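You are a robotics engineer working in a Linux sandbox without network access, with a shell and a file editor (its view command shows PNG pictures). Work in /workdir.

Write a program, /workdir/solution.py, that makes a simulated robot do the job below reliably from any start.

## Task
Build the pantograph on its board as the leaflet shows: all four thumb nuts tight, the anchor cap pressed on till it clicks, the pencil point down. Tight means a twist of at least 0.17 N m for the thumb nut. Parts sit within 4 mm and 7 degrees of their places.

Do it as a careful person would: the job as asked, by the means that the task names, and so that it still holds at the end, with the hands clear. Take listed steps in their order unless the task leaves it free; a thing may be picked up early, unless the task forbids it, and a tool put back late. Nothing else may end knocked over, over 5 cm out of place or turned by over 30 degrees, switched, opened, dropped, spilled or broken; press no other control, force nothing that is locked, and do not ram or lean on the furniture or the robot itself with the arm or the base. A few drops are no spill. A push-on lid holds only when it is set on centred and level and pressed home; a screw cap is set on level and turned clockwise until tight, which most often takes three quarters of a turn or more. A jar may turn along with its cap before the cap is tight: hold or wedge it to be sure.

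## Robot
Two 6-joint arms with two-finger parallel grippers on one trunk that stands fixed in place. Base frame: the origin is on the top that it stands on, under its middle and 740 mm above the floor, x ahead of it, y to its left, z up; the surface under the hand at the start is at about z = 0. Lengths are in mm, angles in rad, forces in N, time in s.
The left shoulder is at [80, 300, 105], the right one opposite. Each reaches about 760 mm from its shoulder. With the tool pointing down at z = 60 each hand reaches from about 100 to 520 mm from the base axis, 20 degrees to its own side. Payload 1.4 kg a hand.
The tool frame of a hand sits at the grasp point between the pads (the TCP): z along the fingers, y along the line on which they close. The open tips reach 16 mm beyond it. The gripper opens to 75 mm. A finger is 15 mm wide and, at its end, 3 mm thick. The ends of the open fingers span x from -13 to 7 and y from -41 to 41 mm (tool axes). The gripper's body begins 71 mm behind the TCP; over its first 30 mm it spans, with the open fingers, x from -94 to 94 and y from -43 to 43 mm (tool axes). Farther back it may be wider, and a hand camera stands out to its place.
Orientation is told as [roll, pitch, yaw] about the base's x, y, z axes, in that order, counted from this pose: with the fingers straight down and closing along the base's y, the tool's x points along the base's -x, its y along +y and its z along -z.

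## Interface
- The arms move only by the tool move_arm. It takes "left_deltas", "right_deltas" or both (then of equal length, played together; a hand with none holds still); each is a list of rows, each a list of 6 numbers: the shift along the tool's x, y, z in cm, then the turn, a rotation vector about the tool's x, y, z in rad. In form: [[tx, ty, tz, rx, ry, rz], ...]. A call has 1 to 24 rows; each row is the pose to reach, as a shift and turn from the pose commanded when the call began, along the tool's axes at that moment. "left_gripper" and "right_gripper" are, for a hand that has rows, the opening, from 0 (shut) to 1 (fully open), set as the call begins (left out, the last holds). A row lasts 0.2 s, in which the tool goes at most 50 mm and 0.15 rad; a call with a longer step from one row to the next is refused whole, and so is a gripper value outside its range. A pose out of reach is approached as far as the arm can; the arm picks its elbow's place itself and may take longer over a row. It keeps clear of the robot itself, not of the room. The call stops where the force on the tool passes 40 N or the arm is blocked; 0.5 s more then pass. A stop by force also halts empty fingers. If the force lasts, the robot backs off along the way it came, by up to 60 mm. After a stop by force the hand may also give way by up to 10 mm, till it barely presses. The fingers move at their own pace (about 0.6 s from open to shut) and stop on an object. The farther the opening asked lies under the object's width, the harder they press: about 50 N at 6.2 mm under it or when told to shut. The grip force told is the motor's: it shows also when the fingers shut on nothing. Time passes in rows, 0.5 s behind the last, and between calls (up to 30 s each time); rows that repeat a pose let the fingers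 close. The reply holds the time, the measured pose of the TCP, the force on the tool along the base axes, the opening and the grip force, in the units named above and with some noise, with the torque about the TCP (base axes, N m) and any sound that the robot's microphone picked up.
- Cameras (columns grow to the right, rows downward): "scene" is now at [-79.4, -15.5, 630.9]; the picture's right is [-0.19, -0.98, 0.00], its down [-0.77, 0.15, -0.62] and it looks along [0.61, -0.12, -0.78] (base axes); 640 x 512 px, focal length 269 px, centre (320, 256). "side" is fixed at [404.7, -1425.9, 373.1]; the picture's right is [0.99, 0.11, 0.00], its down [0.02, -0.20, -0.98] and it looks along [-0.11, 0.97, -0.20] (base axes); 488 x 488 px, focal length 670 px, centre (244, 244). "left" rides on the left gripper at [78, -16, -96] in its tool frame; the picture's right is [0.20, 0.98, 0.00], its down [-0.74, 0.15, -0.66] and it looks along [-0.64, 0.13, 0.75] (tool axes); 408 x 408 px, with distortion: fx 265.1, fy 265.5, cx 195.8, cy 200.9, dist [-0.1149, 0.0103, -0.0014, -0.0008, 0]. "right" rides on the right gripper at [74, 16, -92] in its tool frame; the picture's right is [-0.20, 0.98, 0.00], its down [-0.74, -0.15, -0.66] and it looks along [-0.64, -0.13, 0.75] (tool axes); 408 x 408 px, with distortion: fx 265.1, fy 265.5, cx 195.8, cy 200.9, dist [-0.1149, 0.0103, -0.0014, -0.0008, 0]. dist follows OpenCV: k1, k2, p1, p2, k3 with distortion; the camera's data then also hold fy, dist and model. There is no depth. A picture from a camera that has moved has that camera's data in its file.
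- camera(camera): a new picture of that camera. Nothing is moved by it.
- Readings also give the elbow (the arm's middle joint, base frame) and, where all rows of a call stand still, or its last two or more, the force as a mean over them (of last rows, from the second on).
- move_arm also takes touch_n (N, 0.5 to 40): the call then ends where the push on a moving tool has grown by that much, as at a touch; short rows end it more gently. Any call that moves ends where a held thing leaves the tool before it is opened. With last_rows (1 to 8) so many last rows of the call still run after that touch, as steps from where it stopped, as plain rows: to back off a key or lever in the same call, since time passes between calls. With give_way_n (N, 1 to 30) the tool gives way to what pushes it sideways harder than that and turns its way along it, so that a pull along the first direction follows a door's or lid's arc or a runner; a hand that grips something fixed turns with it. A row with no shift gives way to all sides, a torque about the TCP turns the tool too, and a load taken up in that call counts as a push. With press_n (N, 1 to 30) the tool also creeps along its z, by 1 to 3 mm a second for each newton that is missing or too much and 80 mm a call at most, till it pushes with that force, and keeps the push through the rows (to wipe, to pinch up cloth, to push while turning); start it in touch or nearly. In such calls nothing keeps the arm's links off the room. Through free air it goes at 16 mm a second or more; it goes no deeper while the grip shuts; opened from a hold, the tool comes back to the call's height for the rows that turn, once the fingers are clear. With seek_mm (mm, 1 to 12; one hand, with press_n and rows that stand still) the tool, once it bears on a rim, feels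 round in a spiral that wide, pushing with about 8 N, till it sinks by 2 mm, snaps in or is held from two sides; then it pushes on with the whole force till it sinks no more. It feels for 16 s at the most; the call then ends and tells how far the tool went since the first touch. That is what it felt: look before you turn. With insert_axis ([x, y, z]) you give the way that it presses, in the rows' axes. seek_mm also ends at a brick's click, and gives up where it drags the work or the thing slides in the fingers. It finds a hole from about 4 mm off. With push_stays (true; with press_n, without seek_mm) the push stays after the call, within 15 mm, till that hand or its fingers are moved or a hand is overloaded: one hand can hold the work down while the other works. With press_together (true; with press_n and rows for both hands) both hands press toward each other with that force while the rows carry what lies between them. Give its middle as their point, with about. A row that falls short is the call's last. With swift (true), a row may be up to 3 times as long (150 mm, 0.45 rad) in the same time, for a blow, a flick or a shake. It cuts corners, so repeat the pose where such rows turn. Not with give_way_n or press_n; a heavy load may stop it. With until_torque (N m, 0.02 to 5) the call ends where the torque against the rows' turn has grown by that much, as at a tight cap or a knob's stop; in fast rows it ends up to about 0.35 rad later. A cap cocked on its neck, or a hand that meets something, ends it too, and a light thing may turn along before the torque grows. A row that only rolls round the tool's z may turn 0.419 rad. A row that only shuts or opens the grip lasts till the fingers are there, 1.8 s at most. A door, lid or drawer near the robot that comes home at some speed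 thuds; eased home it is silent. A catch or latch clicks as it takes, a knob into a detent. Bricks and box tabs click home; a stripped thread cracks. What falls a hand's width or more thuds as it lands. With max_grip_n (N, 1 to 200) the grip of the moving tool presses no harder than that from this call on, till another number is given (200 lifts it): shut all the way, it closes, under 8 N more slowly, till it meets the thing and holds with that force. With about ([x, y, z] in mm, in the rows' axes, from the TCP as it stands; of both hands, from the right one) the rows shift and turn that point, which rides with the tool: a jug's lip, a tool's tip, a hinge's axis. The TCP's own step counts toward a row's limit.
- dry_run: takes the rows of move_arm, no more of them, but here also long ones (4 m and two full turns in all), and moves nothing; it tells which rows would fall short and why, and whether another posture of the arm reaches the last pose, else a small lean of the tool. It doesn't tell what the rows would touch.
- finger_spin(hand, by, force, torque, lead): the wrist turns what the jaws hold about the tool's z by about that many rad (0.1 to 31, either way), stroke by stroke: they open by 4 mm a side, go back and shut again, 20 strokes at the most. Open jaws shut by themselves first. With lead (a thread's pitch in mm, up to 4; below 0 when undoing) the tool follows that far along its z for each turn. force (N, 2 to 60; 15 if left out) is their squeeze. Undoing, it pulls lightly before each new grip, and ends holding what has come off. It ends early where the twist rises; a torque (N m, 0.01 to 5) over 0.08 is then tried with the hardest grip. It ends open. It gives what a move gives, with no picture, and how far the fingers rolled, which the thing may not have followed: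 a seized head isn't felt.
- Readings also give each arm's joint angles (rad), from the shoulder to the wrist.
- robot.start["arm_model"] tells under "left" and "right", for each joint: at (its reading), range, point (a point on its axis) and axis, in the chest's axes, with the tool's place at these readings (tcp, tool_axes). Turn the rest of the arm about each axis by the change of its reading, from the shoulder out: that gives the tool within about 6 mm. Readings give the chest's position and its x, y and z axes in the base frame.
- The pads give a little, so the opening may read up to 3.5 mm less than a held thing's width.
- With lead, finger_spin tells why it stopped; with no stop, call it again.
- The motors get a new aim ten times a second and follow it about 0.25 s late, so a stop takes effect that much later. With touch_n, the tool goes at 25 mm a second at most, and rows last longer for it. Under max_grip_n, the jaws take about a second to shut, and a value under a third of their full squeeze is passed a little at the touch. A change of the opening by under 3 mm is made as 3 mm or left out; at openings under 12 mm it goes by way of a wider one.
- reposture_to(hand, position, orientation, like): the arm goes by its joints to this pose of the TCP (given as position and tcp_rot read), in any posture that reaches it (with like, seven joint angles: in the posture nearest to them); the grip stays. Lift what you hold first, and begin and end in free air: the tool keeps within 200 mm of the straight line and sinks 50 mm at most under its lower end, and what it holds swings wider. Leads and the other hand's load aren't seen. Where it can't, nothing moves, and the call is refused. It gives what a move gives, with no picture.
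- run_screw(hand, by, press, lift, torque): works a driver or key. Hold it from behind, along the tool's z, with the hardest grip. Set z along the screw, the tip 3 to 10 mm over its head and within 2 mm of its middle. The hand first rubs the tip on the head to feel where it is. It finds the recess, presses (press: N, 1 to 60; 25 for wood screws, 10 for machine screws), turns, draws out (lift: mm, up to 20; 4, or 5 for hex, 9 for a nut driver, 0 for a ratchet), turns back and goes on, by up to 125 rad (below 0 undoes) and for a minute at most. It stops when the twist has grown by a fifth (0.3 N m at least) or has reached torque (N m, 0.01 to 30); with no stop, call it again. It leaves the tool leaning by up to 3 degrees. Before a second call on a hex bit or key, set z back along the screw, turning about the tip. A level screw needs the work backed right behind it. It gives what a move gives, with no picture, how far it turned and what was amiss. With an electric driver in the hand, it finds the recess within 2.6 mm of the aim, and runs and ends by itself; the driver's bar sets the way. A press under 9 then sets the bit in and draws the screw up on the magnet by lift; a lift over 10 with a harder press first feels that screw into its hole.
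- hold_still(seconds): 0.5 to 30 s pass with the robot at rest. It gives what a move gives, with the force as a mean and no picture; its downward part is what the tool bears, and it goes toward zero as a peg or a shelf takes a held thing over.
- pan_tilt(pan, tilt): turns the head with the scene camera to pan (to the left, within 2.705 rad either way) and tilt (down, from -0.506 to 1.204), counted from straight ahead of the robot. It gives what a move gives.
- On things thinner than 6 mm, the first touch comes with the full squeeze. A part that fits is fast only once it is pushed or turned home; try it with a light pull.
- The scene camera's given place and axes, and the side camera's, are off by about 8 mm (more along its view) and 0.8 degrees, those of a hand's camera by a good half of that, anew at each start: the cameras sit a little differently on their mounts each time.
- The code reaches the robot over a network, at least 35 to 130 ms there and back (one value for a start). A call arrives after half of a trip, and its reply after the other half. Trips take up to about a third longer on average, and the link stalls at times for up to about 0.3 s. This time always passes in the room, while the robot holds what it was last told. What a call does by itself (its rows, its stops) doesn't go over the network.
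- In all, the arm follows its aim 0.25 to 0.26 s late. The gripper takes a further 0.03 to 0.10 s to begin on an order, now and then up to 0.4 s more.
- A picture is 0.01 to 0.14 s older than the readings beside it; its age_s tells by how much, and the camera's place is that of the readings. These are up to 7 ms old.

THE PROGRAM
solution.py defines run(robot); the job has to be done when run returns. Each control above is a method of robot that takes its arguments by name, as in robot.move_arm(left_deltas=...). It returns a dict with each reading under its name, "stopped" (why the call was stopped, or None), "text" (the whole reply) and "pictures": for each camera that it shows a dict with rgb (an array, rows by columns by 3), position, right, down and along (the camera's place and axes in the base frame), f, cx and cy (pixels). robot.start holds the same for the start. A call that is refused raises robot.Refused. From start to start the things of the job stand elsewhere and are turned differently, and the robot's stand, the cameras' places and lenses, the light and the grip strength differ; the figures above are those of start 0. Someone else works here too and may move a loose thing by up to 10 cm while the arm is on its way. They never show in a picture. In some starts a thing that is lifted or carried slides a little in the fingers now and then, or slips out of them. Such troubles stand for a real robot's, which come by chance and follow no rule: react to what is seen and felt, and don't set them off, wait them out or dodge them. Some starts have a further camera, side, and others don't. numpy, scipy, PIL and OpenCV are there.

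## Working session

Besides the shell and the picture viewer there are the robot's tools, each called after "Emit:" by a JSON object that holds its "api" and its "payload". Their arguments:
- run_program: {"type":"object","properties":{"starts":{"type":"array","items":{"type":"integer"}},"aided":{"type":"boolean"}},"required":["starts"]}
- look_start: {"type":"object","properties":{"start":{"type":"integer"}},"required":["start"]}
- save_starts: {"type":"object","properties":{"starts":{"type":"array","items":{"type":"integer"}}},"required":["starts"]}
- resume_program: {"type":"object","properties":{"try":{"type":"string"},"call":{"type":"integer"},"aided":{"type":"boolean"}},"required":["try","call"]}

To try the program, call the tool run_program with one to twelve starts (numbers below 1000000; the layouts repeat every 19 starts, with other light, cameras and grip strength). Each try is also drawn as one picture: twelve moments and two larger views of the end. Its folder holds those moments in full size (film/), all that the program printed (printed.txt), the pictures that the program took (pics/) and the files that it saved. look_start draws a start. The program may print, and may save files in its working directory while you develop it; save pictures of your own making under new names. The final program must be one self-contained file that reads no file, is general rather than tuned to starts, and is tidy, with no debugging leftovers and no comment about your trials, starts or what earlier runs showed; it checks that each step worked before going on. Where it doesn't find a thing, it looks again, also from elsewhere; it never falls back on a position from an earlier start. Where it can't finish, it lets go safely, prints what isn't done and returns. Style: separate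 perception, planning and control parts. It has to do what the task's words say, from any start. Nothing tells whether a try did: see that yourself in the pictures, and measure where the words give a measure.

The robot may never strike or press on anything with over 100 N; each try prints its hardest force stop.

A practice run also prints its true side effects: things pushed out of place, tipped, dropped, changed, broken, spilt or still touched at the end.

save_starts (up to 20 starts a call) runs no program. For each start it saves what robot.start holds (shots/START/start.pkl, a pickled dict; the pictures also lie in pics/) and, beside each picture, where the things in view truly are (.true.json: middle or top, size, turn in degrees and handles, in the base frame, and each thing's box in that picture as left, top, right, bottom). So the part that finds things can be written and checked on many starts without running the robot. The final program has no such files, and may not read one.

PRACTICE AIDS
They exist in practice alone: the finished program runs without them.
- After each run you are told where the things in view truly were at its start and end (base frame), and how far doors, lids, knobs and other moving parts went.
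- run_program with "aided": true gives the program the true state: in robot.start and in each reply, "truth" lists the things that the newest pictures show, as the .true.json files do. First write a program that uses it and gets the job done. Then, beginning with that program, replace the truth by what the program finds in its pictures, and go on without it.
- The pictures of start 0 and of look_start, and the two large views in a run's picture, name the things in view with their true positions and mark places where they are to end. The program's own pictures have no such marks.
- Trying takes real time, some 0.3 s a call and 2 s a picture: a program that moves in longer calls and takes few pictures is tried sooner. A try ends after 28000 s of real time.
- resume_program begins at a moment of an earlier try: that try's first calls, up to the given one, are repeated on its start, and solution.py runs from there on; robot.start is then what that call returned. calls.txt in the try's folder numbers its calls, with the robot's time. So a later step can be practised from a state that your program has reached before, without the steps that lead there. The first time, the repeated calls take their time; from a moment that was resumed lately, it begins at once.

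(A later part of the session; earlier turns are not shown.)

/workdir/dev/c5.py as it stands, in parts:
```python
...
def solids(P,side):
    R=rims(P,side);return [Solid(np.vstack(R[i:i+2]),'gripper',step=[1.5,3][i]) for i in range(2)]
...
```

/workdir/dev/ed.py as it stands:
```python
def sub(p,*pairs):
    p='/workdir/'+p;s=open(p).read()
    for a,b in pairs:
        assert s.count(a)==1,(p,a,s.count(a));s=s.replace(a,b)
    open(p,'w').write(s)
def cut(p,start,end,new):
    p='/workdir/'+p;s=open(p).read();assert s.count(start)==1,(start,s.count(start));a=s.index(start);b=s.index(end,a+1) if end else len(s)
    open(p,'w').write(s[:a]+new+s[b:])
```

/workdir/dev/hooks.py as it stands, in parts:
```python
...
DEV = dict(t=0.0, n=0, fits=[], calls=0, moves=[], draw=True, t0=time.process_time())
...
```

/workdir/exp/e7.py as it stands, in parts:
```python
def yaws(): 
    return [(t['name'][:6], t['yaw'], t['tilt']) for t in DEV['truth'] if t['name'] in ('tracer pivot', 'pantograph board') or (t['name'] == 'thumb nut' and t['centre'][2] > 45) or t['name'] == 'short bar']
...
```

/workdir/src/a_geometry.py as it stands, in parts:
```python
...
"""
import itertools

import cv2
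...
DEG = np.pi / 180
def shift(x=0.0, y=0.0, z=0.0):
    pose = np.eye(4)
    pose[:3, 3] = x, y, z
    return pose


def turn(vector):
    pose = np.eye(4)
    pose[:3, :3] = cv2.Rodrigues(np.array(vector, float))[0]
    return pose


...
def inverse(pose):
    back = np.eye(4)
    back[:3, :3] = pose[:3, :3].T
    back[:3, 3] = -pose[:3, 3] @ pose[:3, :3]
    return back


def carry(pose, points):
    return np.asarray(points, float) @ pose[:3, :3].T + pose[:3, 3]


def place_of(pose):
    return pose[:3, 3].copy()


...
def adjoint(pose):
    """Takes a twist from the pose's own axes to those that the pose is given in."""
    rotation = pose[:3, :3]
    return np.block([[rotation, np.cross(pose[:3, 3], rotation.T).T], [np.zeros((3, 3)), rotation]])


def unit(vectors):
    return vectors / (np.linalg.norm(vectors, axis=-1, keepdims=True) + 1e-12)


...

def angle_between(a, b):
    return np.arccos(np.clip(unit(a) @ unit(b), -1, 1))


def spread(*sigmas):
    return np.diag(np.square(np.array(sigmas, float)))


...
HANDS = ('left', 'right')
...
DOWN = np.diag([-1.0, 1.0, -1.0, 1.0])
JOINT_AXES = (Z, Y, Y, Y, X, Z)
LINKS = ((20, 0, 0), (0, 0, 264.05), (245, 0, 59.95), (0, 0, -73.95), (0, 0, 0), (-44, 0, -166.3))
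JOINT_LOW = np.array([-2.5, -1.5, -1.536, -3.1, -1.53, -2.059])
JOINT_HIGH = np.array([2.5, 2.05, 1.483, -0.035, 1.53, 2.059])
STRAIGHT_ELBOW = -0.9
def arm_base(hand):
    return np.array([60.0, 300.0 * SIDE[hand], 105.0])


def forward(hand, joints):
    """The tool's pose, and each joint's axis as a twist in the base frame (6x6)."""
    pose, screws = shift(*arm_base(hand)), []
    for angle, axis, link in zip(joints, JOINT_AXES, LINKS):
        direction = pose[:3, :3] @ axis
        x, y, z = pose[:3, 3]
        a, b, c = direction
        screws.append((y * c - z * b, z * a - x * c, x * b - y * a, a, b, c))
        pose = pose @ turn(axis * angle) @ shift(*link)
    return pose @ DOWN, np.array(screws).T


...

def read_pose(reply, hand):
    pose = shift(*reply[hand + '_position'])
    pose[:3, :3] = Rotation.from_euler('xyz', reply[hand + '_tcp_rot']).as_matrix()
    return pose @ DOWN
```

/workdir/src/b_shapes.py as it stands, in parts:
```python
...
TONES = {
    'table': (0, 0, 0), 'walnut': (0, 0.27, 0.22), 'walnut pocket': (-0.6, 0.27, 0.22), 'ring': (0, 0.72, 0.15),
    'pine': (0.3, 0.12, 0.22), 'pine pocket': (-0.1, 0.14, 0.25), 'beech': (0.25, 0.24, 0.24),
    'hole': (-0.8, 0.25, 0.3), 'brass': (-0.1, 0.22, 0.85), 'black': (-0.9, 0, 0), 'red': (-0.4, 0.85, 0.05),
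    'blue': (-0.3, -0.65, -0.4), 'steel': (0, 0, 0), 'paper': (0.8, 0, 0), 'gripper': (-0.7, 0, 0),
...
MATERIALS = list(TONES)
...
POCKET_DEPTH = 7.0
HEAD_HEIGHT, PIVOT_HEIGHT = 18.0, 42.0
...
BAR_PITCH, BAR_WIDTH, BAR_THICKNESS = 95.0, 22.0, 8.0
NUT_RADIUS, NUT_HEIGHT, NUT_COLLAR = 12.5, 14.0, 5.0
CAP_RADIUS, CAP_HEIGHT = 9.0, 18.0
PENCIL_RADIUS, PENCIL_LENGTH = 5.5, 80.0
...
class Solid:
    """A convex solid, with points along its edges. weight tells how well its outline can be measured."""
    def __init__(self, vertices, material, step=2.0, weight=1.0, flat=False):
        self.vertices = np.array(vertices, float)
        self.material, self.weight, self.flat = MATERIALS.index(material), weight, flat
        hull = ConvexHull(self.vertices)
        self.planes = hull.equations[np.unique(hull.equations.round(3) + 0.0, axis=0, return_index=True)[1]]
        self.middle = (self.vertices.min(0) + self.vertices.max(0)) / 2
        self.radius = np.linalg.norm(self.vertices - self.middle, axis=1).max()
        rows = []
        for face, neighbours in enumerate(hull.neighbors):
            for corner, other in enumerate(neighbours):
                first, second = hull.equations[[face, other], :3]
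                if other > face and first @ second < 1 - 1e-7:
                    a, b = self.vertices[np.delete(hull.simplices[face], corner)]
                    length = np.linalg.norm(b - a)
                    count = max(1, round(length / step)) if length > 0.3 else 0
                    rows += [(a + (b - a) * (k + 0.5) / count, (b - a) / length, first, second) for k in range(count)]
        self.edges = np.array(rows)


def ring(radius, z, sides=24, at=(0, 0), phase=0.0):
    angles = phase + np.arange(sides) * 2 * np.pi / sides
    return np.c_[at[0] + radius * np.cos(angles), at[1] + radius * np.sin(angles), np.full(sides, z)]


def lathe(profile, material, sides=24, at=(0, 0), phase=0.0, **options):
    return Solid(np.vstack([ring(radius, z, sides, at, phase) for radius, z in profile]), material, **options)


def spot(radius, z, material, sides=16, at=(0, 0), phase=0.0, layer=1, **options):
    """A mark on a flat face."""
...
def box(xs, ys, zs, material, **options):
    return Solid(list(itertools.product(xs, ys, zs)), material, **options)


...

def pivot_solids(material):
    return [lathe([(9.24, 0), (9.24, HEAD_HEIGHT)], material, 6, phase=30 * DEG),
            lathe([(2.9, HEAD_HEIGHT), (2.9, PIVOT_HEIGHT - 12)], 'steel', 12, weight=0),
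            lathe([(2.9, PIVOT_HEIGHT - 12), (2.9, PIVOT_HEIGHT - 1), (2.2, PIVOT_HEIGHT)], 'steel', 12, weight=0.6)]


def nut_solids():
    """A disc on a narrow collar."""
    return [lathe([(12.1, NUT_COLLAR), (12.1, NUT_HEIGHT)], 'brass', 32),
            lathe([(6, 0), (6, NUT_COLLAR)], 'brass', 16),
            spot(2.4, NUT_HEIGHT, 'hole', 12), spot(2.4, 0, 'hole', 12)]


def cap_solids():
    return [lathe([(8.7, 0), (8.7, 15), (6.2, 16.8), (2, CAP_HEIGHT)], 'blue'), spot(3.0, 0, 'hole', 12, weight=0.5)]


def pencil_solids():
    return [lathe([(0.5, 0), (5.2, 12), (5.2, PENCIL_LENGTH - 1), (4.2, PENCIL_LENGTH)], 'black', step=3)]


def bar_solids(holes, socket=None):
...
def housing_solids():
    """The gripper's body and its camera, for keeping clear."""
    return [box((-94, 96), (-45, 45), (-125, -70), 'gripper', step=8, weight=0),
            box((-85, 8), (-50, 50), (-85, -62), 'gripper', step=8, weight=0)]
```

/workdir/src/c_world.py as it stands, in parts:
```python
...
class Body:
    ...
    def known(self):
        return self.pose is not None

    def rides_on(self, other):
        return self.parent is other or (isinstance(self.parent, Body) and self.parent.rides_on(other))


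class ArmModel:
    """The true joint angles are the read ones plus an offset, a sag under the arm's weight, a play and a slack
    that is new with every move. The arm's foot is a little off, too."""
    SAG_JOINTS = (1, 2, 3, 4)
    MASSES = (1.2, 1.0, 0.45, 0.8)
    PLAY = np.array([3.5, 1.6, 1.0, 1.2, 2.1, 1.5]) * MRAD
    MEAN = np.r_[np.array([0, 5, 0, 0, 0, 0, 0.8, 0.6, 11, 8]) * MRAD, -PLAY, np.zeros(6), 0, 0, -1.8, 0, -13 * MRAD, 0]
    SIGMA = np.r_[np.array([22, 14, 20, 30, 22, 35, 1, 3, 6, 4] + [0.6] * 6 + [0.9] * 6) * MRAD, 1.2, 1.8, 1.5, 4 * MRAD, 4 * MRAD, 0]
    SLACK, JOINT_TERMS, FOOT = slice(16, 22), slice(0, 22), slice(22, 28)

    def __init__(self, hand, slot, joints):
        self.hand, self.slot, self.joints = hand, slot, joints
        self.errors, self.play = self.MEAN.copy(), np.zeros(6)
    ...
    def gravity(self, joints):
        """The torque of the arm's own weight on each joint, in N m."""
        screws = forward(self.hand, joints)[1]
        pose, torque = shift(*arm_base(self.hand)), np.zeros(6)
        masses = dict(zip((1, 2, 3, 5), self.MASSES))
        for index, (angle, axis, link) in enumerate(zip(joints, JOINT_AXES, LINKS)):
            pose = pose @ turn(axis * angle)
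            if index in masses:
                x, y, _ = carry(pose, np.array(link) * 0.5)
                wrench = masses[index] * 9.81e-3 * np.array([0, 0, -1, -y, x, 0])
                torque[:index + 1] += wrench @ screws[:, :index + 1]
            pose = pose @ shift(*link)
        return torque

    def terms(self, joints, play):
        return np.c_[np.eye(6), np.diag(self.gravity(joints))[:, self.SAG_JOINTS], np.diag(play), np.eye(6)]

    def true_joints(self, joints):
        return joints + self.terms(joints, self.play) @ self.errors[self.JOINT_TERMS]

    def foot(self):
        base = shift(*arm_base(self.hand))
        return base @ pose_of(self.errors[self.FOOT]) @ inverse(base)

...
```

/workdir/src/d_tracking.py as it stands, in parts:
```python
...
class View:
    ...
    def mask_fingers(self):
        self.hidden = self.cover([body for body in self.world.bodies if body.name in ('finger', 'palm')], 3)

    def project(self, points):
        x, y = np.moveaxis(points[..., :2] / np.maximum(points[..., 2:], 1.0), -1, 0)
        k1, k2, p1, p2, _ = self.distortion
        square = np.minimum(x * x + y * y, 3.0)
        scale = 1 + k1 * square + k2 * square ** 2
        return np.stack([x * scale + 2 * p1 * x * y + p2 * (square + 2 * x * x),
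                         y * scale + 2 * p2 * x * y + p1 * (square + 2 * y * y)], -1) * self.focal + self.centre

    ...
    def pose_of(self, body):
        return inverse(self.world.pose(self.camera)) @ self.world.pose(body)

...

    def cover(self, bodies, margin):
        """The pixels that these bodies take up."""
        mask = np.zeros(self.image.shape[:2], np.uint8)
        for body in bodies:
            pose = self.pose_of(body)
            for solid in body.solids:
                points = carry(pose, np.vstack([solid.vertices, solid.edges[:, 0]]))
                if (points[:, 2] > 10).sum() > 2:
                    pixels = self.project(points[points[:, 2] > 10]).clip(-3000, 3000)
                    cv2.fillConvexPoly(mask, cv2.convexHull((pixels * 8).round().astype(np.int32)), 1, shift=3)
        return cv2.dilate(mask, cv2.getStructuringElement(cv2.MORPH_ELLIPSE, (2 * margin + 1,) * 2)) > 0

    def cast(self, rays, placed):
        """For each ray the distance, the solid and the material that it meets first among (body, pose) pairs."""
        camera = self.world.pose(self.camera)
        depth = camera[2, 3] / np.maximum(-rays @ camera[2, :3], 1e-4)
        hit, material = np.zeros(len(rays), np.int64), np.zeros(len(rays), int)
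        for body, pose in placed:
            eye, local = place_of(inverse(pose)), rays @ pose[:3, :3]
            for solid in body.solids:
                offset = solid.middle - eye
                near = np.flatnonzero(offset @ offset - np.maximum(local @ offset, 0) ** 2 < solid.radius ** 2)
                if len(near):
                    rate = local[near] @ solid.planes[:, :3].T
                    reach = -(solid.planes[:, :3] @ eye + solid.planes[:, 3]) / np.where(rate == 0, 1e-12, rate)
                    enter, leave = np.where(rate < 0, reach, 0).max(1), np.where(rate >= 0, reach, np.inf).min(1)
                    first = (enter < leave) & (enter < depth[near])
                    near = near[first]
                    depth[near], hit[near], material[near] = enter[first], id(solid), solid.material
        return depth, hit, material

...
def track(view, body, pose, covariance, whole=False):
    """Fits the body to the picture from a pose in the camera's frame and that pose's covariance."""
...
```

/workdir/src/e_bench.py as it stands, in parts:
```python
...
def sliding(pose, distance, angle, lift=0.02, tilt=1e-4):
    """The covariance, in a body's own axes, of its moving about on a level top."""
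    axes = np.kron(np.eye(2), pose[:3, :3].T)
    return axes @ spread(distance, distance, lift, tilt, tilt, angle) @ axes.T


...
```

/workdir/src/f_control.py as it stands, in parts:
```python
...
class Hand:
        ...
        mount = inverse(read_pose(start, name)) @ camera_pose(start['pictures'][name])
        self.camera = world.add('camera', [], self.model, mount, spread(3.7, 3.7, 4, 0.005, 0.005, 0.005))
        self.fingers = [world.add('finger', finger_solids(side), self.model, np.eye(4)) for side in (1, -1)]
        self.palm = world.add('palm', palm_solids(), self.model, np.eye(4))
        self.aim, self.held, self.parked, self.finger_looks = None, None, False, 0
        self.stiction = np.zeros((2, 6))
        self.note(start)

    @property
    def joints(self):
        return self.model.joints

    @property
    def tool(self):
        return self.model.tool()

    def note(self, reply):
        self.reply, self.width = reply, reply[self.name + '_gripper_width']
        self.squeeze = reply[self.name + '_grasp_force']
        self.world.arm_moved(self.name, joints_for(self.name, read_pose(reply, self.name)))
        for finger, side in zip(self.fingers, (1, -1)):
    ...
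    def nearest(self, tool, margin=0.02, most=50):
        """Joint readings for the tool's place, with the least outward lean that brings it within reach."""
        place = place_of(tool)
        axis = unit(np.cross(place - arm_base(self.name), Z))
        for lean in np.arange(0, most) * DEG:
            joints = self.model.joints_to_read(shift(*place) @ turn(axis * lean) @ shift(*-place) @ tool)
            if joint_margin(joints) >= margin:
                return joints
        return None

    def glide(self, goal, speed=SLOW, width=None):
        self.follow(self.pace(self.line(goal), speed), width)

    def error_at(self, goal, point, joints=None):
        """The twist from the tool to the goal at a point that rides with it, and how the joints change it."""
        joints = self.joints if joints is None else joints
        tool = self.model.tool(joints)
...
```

```bash
cd /workdir; mkdir -p old; cp -r src old/src_ctx3; cd src; mv e_bench.py f_bench.py; mv f_control.py h_control.py; mv g_planning.py g_planning.py.old; mv h_skills.py i_skills.py; mv g_planning.py.old ../old/; cd ../dev; python - <<'EOF'
from ed import *
sub('src/a_geometry.py', ("import itertools\n", "import functools\nimport itertools\n"),
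("""def angle_between(a, b):
    return np.arccos(np.clip(unit(a) @ unit(b), -1, 1))
""", '''def tilt_of(pose):
    return np.arccos(np.clip(pose[2, 2], -1, 1))


def about(point, pose):
    """The same movement as the pose, made about this point."""
    return shift(*point) @ pose @ shift(*-np.asarray(point))


def apart(a, b):
    """The distance between two points as seen from above."""
    return np.linalg.norm((np.asarray(a)[..., :2] - np.asarray(b)[..., :2]), axis=-1)
'''))
cut('src/a_geometry.py', "def forward(hand, joints):", "def read_pose", '''def links(hand, joints):
    """The pose of each link at its joint, and last that of the flange."""
    pose = shift(*arm_base(hand))
    for angle, axis, link in zip(joints, JOINT_AXES, LINKS):
        pose = pose @ turn(axis * angle)
        yield pose
        pose = pose @ shift(*link)
    yield pose


def forward(hand, joints):
    """The tool's pose, and each joint's axis as a twist in the base frame (6x6)."""
    poses, screws = list(links(hand, joints)), []
    for pose, axis in zip(poses, JOINT_AXES):
        (x, y, z), (a, b, c) = pose[:3, 3], pose[:3, :3] @ axis
        screws.append((y * c - z * b, z * a - x * c, x * b - y * a, a, b, c))
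    return poses[-1] @ DOWN, np.array(screws).T


def joints_for(hand, tools):
    """The joint angles for poses of the tool; beyond reach, those of the arm stretched toward it."""
    flange = tools @ DOWN
    x, y, z = np.moveaxis(flange[..., :3, 3] - flange[..., :3, :3] @ LINKS[5] - arm_base(hand), -1, 0)
    base = np.arctan2(y, x)
    cos, sin = np.cos(base)[..., None], np.sin(base)[..., None]
    ahead, across = cos * flange[..., 0, :] + sin * flange[..., 1, :], cos * flange[..., 1, :] - sin * flange[..., 0, :]
    pitch = np.arctan2(ahead[..., 2], flange[..., 2, 2])
    out, up = np.hypot(x, y) - LINKS[0][0] - LINKS[3][2] * np.sin(pitch), z - LINKS[3][2] * np.cos(pitch)
    upper, fore, span = LINKS[1][2], np.linalg.norm(LINKS[2]), np.hypot(out, up)
    shoulder = np.arctan2(out, up) - np.arccos(np.clip((upper ** 2 + span ** 2 - fore ** 2) / (2 * upper * span), -1, 1))
    forearm = (np.arctan2(out - upper * np.sin(shoulder), up - upper * np.cos(shoulder))
               - np.arctan2(LINKS[2][0], LINKS[2][2]))
    return np.stack([base, shoulder, forearm - shoulder, pitch - forearm,
                     -np.arcsin(np.clip(across[..., 2], -1, 1)), np.arctan2(across[..., 0], across[..., 1])], -1)


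def joint_margin(joints):
    """How far the joints are from their stops, and the elbow from being nearly straight."""
    return np.minimum(np.minimum(joints - JOINT_LOW, JOINT_HIGH - joints).min(-1), (joints[..., 2] - STRAIGHT_ELBOW) / 2)


''')
cut('src/c_world.py', '        screws = forward(self.hand, joints)[1]\n        pose, torque', '    def terms(', '''        screws, poses, torque = forward(self.hand, joints)[1], list(links(self.hand, joints)), np.zeros(6)
        for index, mass in self.MASSES.items():
            x, y, _ = carry(poses[index], np.array(LINKS[index]) * 0.5)
            torque[:index + 1] += mass * 9.81e-3 * np.array([0, 0, -1, -y, x, 0]) @ screws[:, :index + 1]
        return torque

''')
sub('src/c_world.py', ("MASSES = (1.2, 1.0, 0.45, 0.8)", "MASSES = {1: 1.2, 2: 1.0, 3: 0.45, 5: 0.8}"),
('''        return joints


class World''', '''        return joints

    def joints_roughly(self, tools):
        """The same for many poses at once, with the errors of a usual posture."""
        usual = np.array([0, 0.5, 0.2, -0.7, 0, 0])
        return joints_for(self.hand, inverse(self.foot()) @ tools) + usual - self.true_joints(usual)


class World'''),
('''    def rides_on(self, other):''', '''    @property
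    def kind(self):
        return KINDS[self.name]

    def rides_on(self, other):'''))
sub('src/b_shapes.py',
("""        self.edges = np.array(rows)
""", """        self.edges = np.array(rows)
        self.triangles = self.vertices[hull.simplices]


def skin_of(solids, step):
    \"\"\"Points all over the solids, about a step apart.\"\"\"
    points = []
    for a, b, c in np.vstack([solid.triangles for solid in solids]):
        count = int(max(np.linalg.norm([b - a, c - a, c - b], axis=1)) / step * 1.5) + 1
        points += [a + (b - a) * i / count + (c - a) * j / count for i in range(count + 1) for j in range(count + 1 - i)]
    points = np.array(points)[np.unique(np.round(np.array(points) / step), axis=0, return_index=True)[1]]
    return np.vstack([points] + [solid.vertices for solid in solids])
"""),
("""    return [lathe([(0.5, 0), (5.2, 12), (5.2, PENCIL_LENGTH - 1), (4.2, PENCIL_LENGTH)], 'black', step=3)]
""", """    return [lathe([(5.2, 12), (5.2, PENCIL_LENGTH - 1), (4.2, PENCIL_LENGTH)], 'black', step=3),
            lathe([(0.5, 0), (5.2, 12)], 'beech', 12, weight=0),
            lathe([(5.3, 61), (5.3, 64)], 'brass', 24, weight=0.5)]
"""),
("""def pivot_solids(material):""", '''def leaflet_solids():
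    """It leans back on its lower edge."""
    return [Solid([(x, y + thickness, z) for x in (-210, 210) for y, z in ((0, 0), (190, 265)) for thickness in (0, 3)],
                  'paper', step=12)]


def stand_solids():
    """The head's mast and the arms' feet with their plates."""
    feet = [arm_base(hand)[:2] for hand in HANDS]
    return [lathe([(70, 0), (70, 60)], 'gripper', 12, (-30, 0), step=50, weight=0),
            lathe([(40, 0), (40, 400)], 'gripper', 12, (-50, 0), step=50, weight=0),
            *[lathe([(72, 0), (72, 150)], 'gripper', 12, foot, step=50, weight=0) for foot in feet],
            *[box((x - 42, x + 42), (y - 150, y + 150), (0, 6), 'gripper', step=50, weight=0) for x, y in feet]]


def pivot_solids(material):'''),
('''    """The gripper's body and its camera, for keeping clear."""''', '''    """The gripper's body with its camera, and the wrist, for keeping clear."""'''),
("""step=8, weight=0),
            box((-85, 8), (-50, 50), (-85, -62), 'gripper', step=8, weight=0)]
""", '''step=50, weight=0),
            box((-85, 8), (-50, 50), (-85, -62), 'gripper', step=50, weight=0),
            box((-86, -2), (-42, 42), (-250, -125), 'gripper', step=50, weight=0)]


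class Kind:
    """What parts of one sort have in common. The first solid is the one that it is known by. turns is how many equal
    ways it can stand (0: round), rests are the tilts in degrees that it stays lying at, and zone tells where it is
    gripped: for a bar the places along it, else from what height to what height."""

    def __init__(self, solids, turns, width, rests, zone):
        self.solids, self.turns, self.width, self.rests, self.zone = solids, turns, width, rests, zone
        self.is_bar = width == BAR_WIDTH
        self.colour, self.middle = MATERIALS[solids[0].material], solids[0].middle
        self.skin = skin_of([solid for solid in solids if not solid.flat], 5)
        self.equals = np.array([turn(Z * 2 * np.pi * k / (turns or 24)) for k in range(turns or 24)])

    def lying(self, attitude):
        """The pose with this attitude in which the part touches the plane z = 0 with its middle over the origin."""
        x, y, _ = attitude[:3, :3] @ self.middle
        return shift(-x, -y, -(self.skin @ attitude[2, :3]).min()) @ attitude


KINDS = {
    'black pivot': Kind(pivot_solids('black'), 6, 6, (0, 90), (HEAD_HEIGHT + 2, None)),
    'tracer pivot': Kind(pivot_solids('red'), 6, 6, (0, 90), (HEAD_HEIGHT + 2, None)),
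    'plain long bar': Kind(bar_solids((-95, 0, 95)), 2, BAR_WIDTH, (0,), (0, -18, 18, -55, 55, -72, 72)),
    'socket bar': Kind(bar_solids((-95, 0), 95), 1, BAR_WIDTH, (0,), (18, 0, 55, -18, -55, -70)),
    'short bar': Kind(bar_solids((-47.5, 47.5)), 2, BAR_WIDTH, (0,), (0, -15, 15)),
    'thumb nut': Kind(nut_solids(), 0, 2 * NUT_RADIUS, (0, 90, 180), (3.0, NUT_HEIGHT - 1.8)),
    'anchor cap': Kind(cap_solids(), 0, 2 * CAP_RADIUS, (0, 90), (3.5, CAP_HEIGHT - 2)),
    'pencil': Kind(pencil_solids(), 0, 2 * PENCIL_RADIUS, (90,), (60.0, None)),
}
'''),
("'brass': (-0.1, 0.22, 0.85)", "'brass': (-0.1, 0.22, 0.85)"))
EOF
cat > ../src/e_finding.py <<'EOF'


# ======================================================================================================
# Perception: the height of things, and finding them by their colours
# ======================================================================================================

class Terrain:
    """The height of all that stands on the table, but for one body, on a grid."""
    CORNER, CELL, SHAPE = np.array([-300.0, -900.0]), 1.5, np.array([760, 1200])
    REACHES = (1.5, 4.5, 9.0, 18.0)
    DEPTHS = {'pine pocket': 5.0, 'walnut pocket': POCKET_DEPTH}

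    def __init__(self, world, spared=None):
        self.heights = np.zeros(self.SHAPE, np.float32)
        for body in world.bodies:
            if body.known and body is not spared and not any(body.rides_on(arm) for arm in world.arms.values()):
                for solid in body.solids:
                    self.add(solid, world.pose(body))
        sizes = [2 * round(reach / self.CELL) + 1 for reach in self.REACHES]
        self.widened = [cv2.dilate(self.heights, cv2.getStructuringElement(cv2.MORPH_ELLIPSE, (size, size))).ravel()
                        for size in sizes]

    def add(self, solid, pose):
        depth = self.DEPTHS.get(MATERIALS[solid.material])
        corners = (carry(pose, solid.vertices)[:, :2] - self.CORNER) / self.CELL
        low, high = np.clip([corners.min(0), corners.max(0) + 2], 0, self.SHAPE).astype(int)
        if (solid.flat and not depth) or (high <= low).any():
            return
        inside = np.zeros(high - low, np.uint8)
        cv2.fillConvexPoly(inside, cv2.convexHull(((corners - low)[:, ::-1] * 8).round().astype(np.int32)), 1, shift=3)
        cells = np.argwhere(inside) + low
        planes = solid.planes @ inverse(pose)
        planes = planes[planes[:, 2] > 0.1]
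        tops = (-((cells * self.CELL + self.CORNER) @ planes[:, :2].T + planes[:, 3]) / planes[:, 2]).min(1)
        self.heights[tuple(cells.T)] = tops - depth if depth else np.maximum(self.heights[tuple(cells.T)], tops)

    def cells(self, points):
        rows, columns = (((points[..., k] - self.CORNER[k]) / self.CELL + 0.5).astype(np.int32).clip(0, self.SHAPE[k] - 1)
                         for k in (0, 1))
        return rows * int(self.SHAPE[1]) + columns

    def under(self, points):
        return self.heights.ravel()[self.cells(points)]

    def gap(self, poses, points, enough):
        """For each pose, about how near these points that ride with it come to anything, up to enough."""
        gaps = []
        for batch in np.array_split(poses.astype(np.float32), len(poses) // 200 + 1):
            placed = (batch[:, :3, :3] @ points.T.astype(np.float32) + batch[:, :3, 3:]).transpose(0, 2, 1)
            cells = self.cells(placed)
            gaps.append(np.min([np.maximum((placed[..., 2] - widened[cells]).min(1), inner)
                                for inner, widened in zip((-np.inf,) + self.REACHES, self.widened) if inner < enough], 0))
        return np.minimum(np.concatenate(gaps), enough)


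# How the materials look from above, against the table, and how much each part of a tone tells.
COLOURS = {'table': (-0.1, 0, 0), 'paper': (0.4, 0, 0), 'walnut': (-0.55, 0.28, 0.24), 'pine': (-0.08, 0.13, 0.22),
           'beech': (-0.25, 0.22, 0.3), 'brass': (-0.6, 0.24, 0.7), 'black': (-1.5, 0.04, 0.05),
           'red': (-0.9, 0.75, 0.15), 'blue': (-0.6, -0.45, -0.35)}
COLOUR_TRUST = np.array([0.25, 1.0, 1.0])


class Colours:
    """Tells for each pixel of a view how much it looks like each material, from -1 to 1."""

    def __init__(self, view):
        self.view, world = view, view.world
        self.blocked = view.hidden | view.cover([body for body in world.bodies if body.known and body.name in
                                                 ('stand', 'leaflet')], 2) | self.arms()
        tones = (view.tones - self.grey()) * COLOUR_TRUST
        self.distances = {name: np.linalg.norm(tones - colour * COLOUR_TRUST, axis=-1) for name, colour in COLOURS.items()}

    def arms(self):
        view, mask = self.view, np.zeros(self.view.image.shape[:2], np.uint8)
        for hand, arm in view.world.arms.items():
            if not view.camera.rides_on(arm):
                balls = [(*place_of(pose), 62) for pose in links(hand, arm.joints)][:-1]
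                balls += [(*carry(arm.tool(), (0, 0, -95)), 105), (*carry(arm.tool(), (0, 0, 0)), 48)]
                for ball in np.vstack([np.linspace(a, b, 10) for a, b in zip(balls, balls[1:])]):
                    point = carry(inverse(view.world.pose(view.camera)), ball[:3])
                    if point[2] > max(ball[3], 0.4 * np.linalg.norm(point)):
                        radius = view.focal[0] * ball[3] * np.linalg.norm(point) ** 0.5 / point[2] ** 1.5
                        cv2.circle(mask, view.project(point).round().astype(int).tolist(), int(radius), 1, -1)
        return mask > 0

    def grey(self):
        """The tone that the table has in this picture, judged from the surfaces that are known."""
        view = self.view
        pixels = np.argwhere(~self.blocked[::8, ::8]) * 8
        rays = view.rays(pixels[:, ::-1].astype(float))
        depth, _, material = view.cast(rays, [(body, view.pose_of(body)) for body in view.world.bodies if body.known])
        x, y, _ = carry(view.world.pose(view.camera), rays * depth[:, None]).T
        far = 450 if all(body.known for body in view.world.bodies if 'board' in body.name) else 165
        names = np.array(MATERIALS)[material]
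        sure = np.isin(names, ('walnut', 'pine')) | ((names == 'table') & (x > 0) & (x < far) & (np.abs(y) < 420))
        if sure.sum() < 20:
            names[:], sure[:] = 'table', True
        return np.median(view.tones[tuple(pixels[sure].T)] - [COLOURS[name] for name in names[sure]], 0)

    def evidence(self, *names):
        own, other = (np.min([distance for name, distance in self.distances.items() if (name in names) == wanted], 0)
                      for wanted in (True, False))
        return np.where(self.blocked, 0, np.clip((other - own) / 0.04, -1, 1)).astype(np.float32)

    def unexplained(self, part):
        """The evidence for a part's colour, less what other known things account for."""
        view, colour = self.view, part.kind.colour
        alike = [MATERIALS.index(name) for name in (colour, 'ring' if colour == 'red' else colour)]
        others = [body for body in view.world.bodies if body.known and body is not part]
        evidence = self.evidence(colour)
        return np.where(view.cover(others, 2, alike), np.minimum(evidence, -0.1), evidence)


def sightings(view, evidence, footprint, height, yaws, cell, count):
    """Lays the evidence flat at a height and gives the best (score, pose) matches of a convex footprint in it."""
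    grid = np.stack([*np.meshgrid(np.arange(-40, 660, cell), np.arange(-780, 780, cell), indexing='ij')], -1)
    points = carry(inverse(view.world.pose(view.camera)) @ shift(0, 0, height), np.pad(grid, ((0, 0), (0, 0), (0, 1))))
    pixels = np.where(points[..., 2:] > 0.3 * np.linalg.norm(points, axis=-1, keepdims=True), view.project(points), -9)
    flat = cv2.remap(evidence, pixels.astype(np.float32), None, cv2.INTER_LINEAR)
    rim = int(np.ceil(9 / cell))
    half = int(np.linalg.norm(footprint[:, :2], axis=1).max() / cell) + rim + 3
    scores = []
    for yaw in yaws:
        shape = np.zeros((2 * half + 1,) * 2, np.uint8)
        corners = (carry(turn(Z * yaw), footprint)[:, 1::-1] / cell + half) * 8
        cv2.fillConvexPoly(shape, cv2.convexHull(corners.round().astype(np.int32)), 1, shift=3)
        inner, outer = (cv2.dilate(shape, cv2.getStructuringElement(cv2.MORPH_ELLIPSE, (2 * k + 1,) * 2)) for k in (1, 1 + rim))
        inside, around = (cv2.filter2D(image, -1, mask / mask.sum(), borderType=cv2.BORDER_CONSTANT)
                          for image, mask in ((flat, shape), (np.maximum(flat, 0), outer - inner)))
        scores.append(inside - 0.8 * around)
    score, which, found = np.max(scores, 0), np.argmax(scores, 0), []
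    for _ in range(count):
        best = np.unravel_index(score.argmax(), score.shape)
        found.append((score[best], shift(*grid[best], height) @ turn(Z * yaws[which[best]])))
        score[apart(grid, grid[best]) < 24] = -1
    return found


def part_sightings(colours, part, count):
    """Where a view shows something like the part, best first; a sighting's place lies on the ray to its middle."""
    kind = part.kind
    lying = kind.lying(turn(Y * kind.rests[0] * DEG))
    footprint = carry(lying, kind.solids[0].vertices)
    long = np.ptp(footprint[:, 0]) > 40
    found = sightings(colours.view, colours.unexplained(part), footprint * [1, 0.9, 1] if long else footprint * 0.8,
                      25, np.arange(0, 180, 4 if long else 180) * DEG, 2.5, count)
    return [(score, pose) for score, pose in found if score > (0.12 if long else 0.2)]


def attitudes(kind, yaw):
    """The ways that a part may lie, each with whether that is a flat and steady one."""
    if kind.is_bar:
        return [(turn(Z * (yaw + half)), steady) for half in (0, np.pi)[:3 - kind.turns] for steady in (True, False)]
    if 0 not in kind.rests:
        return [(turn(Z * (yaw + half)) @ turn(Y * 90 * DEG), steady) for half in (0, np.pi) for steady in (True, False)]
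    ways = [(turn(Y * tilt * DEG) @ turn(Z * yaw * DEG), True) for tilt in kind.rests if tilt != 90
            for yaw in ((0, 20, 40) if kind.turns else (0,))]
    leaning = [(90, 12, True), (25, 6, False), (52, 8, False), (120, 8, False)]
    return ways + [(turn(Z * 2 * np.pi * k / count) @ turn(Y * tilt * DEG), steady)
                   for tilt, count, steady in leaning for k in range(count)]


def resting_poses(terrain, kind, eye, sighting, attitude):
    """The poses with this attitude, borne by the terrain, whose middle lies on the ray from the eye to a sighting."""
    lying, ray = kind.lying(attitude), place_of(sighting) - eye
    around = terrain.under(place_of(sighting) + skin_of([box((-40, 40), (-40, 40), (0, 1), 'table')], 8))
    for level in np.unique(around[around < 60].round()):
        x, y, _ = eye + ray * (level + carry(lying, kind.middle)[2] - eye[2]) / ray[2]
        pose = shift(x, y, level) @ lying
        heights = terrain.under(carry(pose, kind.skin)) - level
        if np.mean(np.abs(heights) < 1.5) > 0.04 and np.mean(heights > 1.5) < (0.03 if kind.is_bar else 0.4):
            yield pose


def sliding(pose, distance, angle, lift=0.02, tilt=1e-4, point=(0, 0, 0)):
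    """The covariance, in a body's own axes, of its moving about on a level top."""
    axes = adjoint(shift(*point) @ inverse(pose) @ shift(*place_of(pose)))
    return axes @ spread(distance, distance, lift, tilt, tilt, angle) @ axes.T


class Guess:
    """A way that a part may lie, with its pose counted from a nearby body, and how well views bear it out."""

    def __init__(self, world, part, near, pose, steady):
        self.part, self.near, self.steady, self.scores = part, near, steady, []
        self.pose, kind = inverse(world.pose(near)) @ pose, part.kind
        self.covariance = sliding(pose, 5 if kind.is_bar else 3, 0.05 if kind.is_bar else 0.25,
                                  *((0.4, 0.01) if steady else (4, 0.1) if kind.is_bar else (2, 0.2)), kind.middle)

    @property
    def score(self):
        return np.mean(self.scores) + 0.06 * self.steady

    def test(self, view, evidence):
        """Fits the guess to one more view, and scores its outline and how well it covers the part's colour."""
        part, kind, frame = self.part, self.part.kind, view.pose_of(self.near)
        covariance = self.covariance + sliding(np.eye(4), 0.6, 0.005, 0.6, 0.005)
        fit = track(view, part, frame @ self.pose, covariance)
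        if fit.information is None:
            return
        self.pose = inverse(frame) @ fit.pose
        self.covariance = np.linalg.inv(np.linalg.inv(covariance) + 0.5 * fit.information)
        own = view.silhouette([(solid, fit.pose) for solid in part.solids if solid.material == part.solids[0].material], 0)
        close = cv2.dilate(own.astype(np.uint8), np.ones((17, 17))) > 0
        covered = evidence[own].sum() / max(np.maximum(evidence[close], 0).sum(), np.abs(evidence[own]).sum(), 1)
        self.scores.append(0.5 * (fit.quality + covered))
        self.dev = getattr(self, 'dev', []) + [(round(fit.quality, 2), round(float(covered), 2))]  # DEV
EOF
python - <<'EOF'
from ed import *
cut('src/d_tracking.py', "    def cover(self, bodies, margin):", "    def cast(", '''    def silhouette(self, placed, margin):
        """The pixels that these (solid, pose) pairs take up."""
        mask = np.zeros(self.image.shape[:2], np.uint8)
        for solid, pose in placed:
            points = carry(pose, np.vstack([solid.vertices, solid.edges[:, 0]]))
            if (points[:, 2] > 10).sum() > 2:
                pixels = self.project(points[points[:, 2] > 10]).clip(-3000, 3000)
                cv2.fillConvexPoly(mask, cv2.convexHull((pixels * 8).round().astype(np.int32)), 1, shift=3)
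        return cv2.dilate(mask, cv2.getStructuringElement(cv2.MORPH_ELLIPSE, (2 * margin + 1,) * 2)) > 0

    def cover(self, bodies, margin, materials=range(len(MATERIALS))):
        return self.silhouette([(solid, pose) for body in bodies for pose in [self.pose_of(body)] for solid in body.solids
                                if solid.material in materials], margin)

''')
sub('src/d_tracking.py', ("if body.name in ('finger', 'palm')], 3)", "if body.name in ('finger', 'palm')\n                                  and body.parent is self.camera.parent], 3)"))
EOF
```

```text
(no output)
```

```bash
cd /workdir; ls -la . src dev exp old | head -120; wc -l src/*.py; cat build.sh
```

```text
.:
total 128
drwxr-xr-x 11 agent agent  4096 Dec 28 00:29 .
drwxr-xr-x 22 root  root   4096 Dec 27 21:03 ..
-rwxr-xr-x  1 agent agent   348 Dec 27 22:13 build.sh
drwxr-xr-x  3 agent agent  4096 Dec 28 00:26 dev
drwxr-xr-x  2 agent agent  4096 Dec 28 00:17 exp
drwxr-xr-x  3 agent agent  4096 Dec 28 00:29 old
drwxr-xr-x  2 agent agent  4096 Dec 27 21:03 pics
drwxr-xr-x 41 agent agent  4096 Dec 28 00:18 runs
drwxr-xr-x 21 agent agent  4096 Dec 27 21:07 shots
-rw-r--r--  1 agent agent 73110 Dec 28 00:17 solution.py
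drwxr-xr-x  3 agent agent  4096 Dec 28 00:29 src
drwxr-xr-x  3 agent agent  4096 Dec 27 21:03 start0
drwxr-xr-x  2 agent agent  4096 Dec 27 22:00 tmp

dev:
total 152
drwxr-xr-x  3 agent agent 4096 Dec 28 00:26 .
drwxr-xr-x 11 agent agent 4096 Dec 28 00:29 ..
drwxr-xr-x  2 agent agent 4096 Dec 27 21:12 __pycache__
-rw-r--r--  1 agent agent 2937 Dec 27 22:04 c1.py
-rw-r--r--  1 agent agent  919 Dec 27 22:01 c2.py
-rw-r--r--  1 agent agent 3367 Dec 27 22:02 c3.py
-rw-r--r--  1 agent agent  524 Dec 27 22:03 c4.py
-rw-r--r--  1 agent agent 2939 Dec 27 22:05 c5.py
-rw-r--r--  1 agent agent 3856 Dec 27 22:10 c6.py
-rw-r--r--  1 agent agent  686 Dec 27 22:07 c7.py
-rw-r--r--  1 agent agent 1181 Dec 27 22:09 c8.py
-rw-r--r--  1 agent agent  371 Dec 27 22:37 ed.py
-rw-r--r--  1 agent agent 5592 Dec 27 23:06 hooks.py
-rw-r--r--  1 agent agent 3675 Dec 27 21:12 k.py
-rw-r--r--  1 agent agent 1254 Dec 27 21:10 kin0.py
-rw-r--r--  1 agent agent 4918 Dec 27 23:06 lib.py
-rw-r--r--  1 agent agent  545 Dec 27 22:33 m1.py
-rw-r--r--  1 agent agent  902 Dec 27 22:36 m2.py
-rw-r--r--  1 agent agent  567 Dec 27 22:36 m3.py
-rw-r--r--  1 agent agent 1107 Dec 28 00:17 m4.py
-rw-r--r--  1 agent agent 1138 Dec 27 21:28 plot.py
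-rw-r--r--  1 agent agent 1501 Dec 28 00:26 s1.py
-rw-r--r--  1 agent agent  715 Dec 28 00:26 s2.py
-rw-r--r--  1 agent agent  668 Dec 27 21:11 t1.py
-rw-r--r--  1 agent agent  850 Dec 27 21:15 t2.py
-rw-r--r--  1 agent agent  477 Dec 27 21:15 t3.py
-rw-r--r--  1 agent agent 4963 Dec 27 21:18 t4.py
-rw-r--r--  1 agent agent  754 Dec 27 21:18 t5.py
-rw-r--r--  1 agent agent 1431 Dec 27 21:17 t6.py
-rw-r--r--  1 agent agent 2307 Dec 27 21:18 t7.py
-rw-r--r--  1 agent agent  974 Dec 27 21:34 t8.py
-rw-r--r--  1 agent agent 1159 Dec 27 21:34 t9.py
-rw-r--r--  1 agent agent 1762 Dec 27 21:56 tri.py
-rw-r--r--  1 agent agent  863 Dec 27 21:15 v.py
-rw-r--r--  1 agent agent  619 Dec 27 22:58 v1.py

exp:
total 52
drwxr-xr-x  2 agent agent 4096 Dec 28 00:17 .
drwxr-xr-x 11 agent agent 4096 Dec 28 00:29 ..
-rw-r--r--  1 agent agent 2770 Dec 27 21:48 calib_data.py
-rw-r--r--  1 agent agent 1405 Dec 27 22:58 common.py
-rw-r--r--  1 agent agent 1688 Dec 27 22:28 e1.py
-rw-r--r--  1 agent agent 1238 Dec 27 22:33 e2.py
-rw-r--r--  1 agent agent 3213 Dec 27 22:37 e3.py
-rw-r--r--  1 agent agent  879 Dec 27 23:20 e4.py
-rw-r--r--  1 agent agent 1471 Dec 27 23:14 e5.py
-rw-r--r--  1 agent agent 2334 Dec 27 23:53 e6.py
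-rw-r--r--  1 agent agent 1134 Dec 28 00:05 e7.py
-rw-r--r--  1 agent agent 2093 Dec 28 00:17 e8.py
-rw-r--r--  1 agent agent  670 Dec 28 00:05 spin.py

old:
total 24
drwxr-xr-x  3 agent agent 4096 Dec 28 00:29 .
drwxr-xr-x 11 agent agent 4096 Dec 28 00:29 ..
-rw-r--r--  1 agent agent 8711 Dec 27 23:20 g_planning.py.old
drwxr-xr-x  3 agent agent 4096 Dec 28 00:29 src_ctx3

src:
total 100
drwxr-xr-x  3 agent agent  4096 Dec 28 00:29 .
drwxr-xr-x 11 agent agent  4096 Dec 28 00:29 ..
drwxr-xr-x  2 agent agent  4096 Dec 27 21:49 __pycache__
-rw-r--r--  1 agent agent  5393 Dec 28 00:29 a_geometry.py
-rw-r--r--  1 agent agent 11304 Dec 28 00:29 b_shapes.py
-rw-r--r--  1 agent agent  8219 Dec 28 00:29 c_world.py
-rw-r--r--  1 agent agent 14234 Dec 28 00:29 d_tracking.py
-rw-r--r--  1 agent agent 12427 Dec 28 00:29 e_finding.py
-rw-r--r--  1 agent agent  5917 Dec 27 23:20 f_bench.py
-rw-r--r--  1 agent agent 11089 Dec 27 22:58 h_control.py
-rw-r--r--  1 agent agent  3666 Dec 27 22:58 i_skills.py
  157 src/a_geometry.py
  221 src/b_shapes.py
  179 src/c_world.py
  231 src/d_tracking.py
  207 src/e_finding.py
  119 src/f_bench.py
  209 src/h_control.py
   85 src/i_skills.py
 1408 total
#!/bin/bash
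# build.sh [experiment file] : development build with logging; build.sh final : the tidy program
cd /workdir
if [ "$1" = final ]; then cat src/[a-y]_*.py | grep -v '# DEV$' > solution.py
else cat src/[a-y]_*.py dev/hooks.py $1 > solution.py; fi
python -c "import ast;ast.parse(open('/workdir/solution.py').read())" && wc -l solution.py
```

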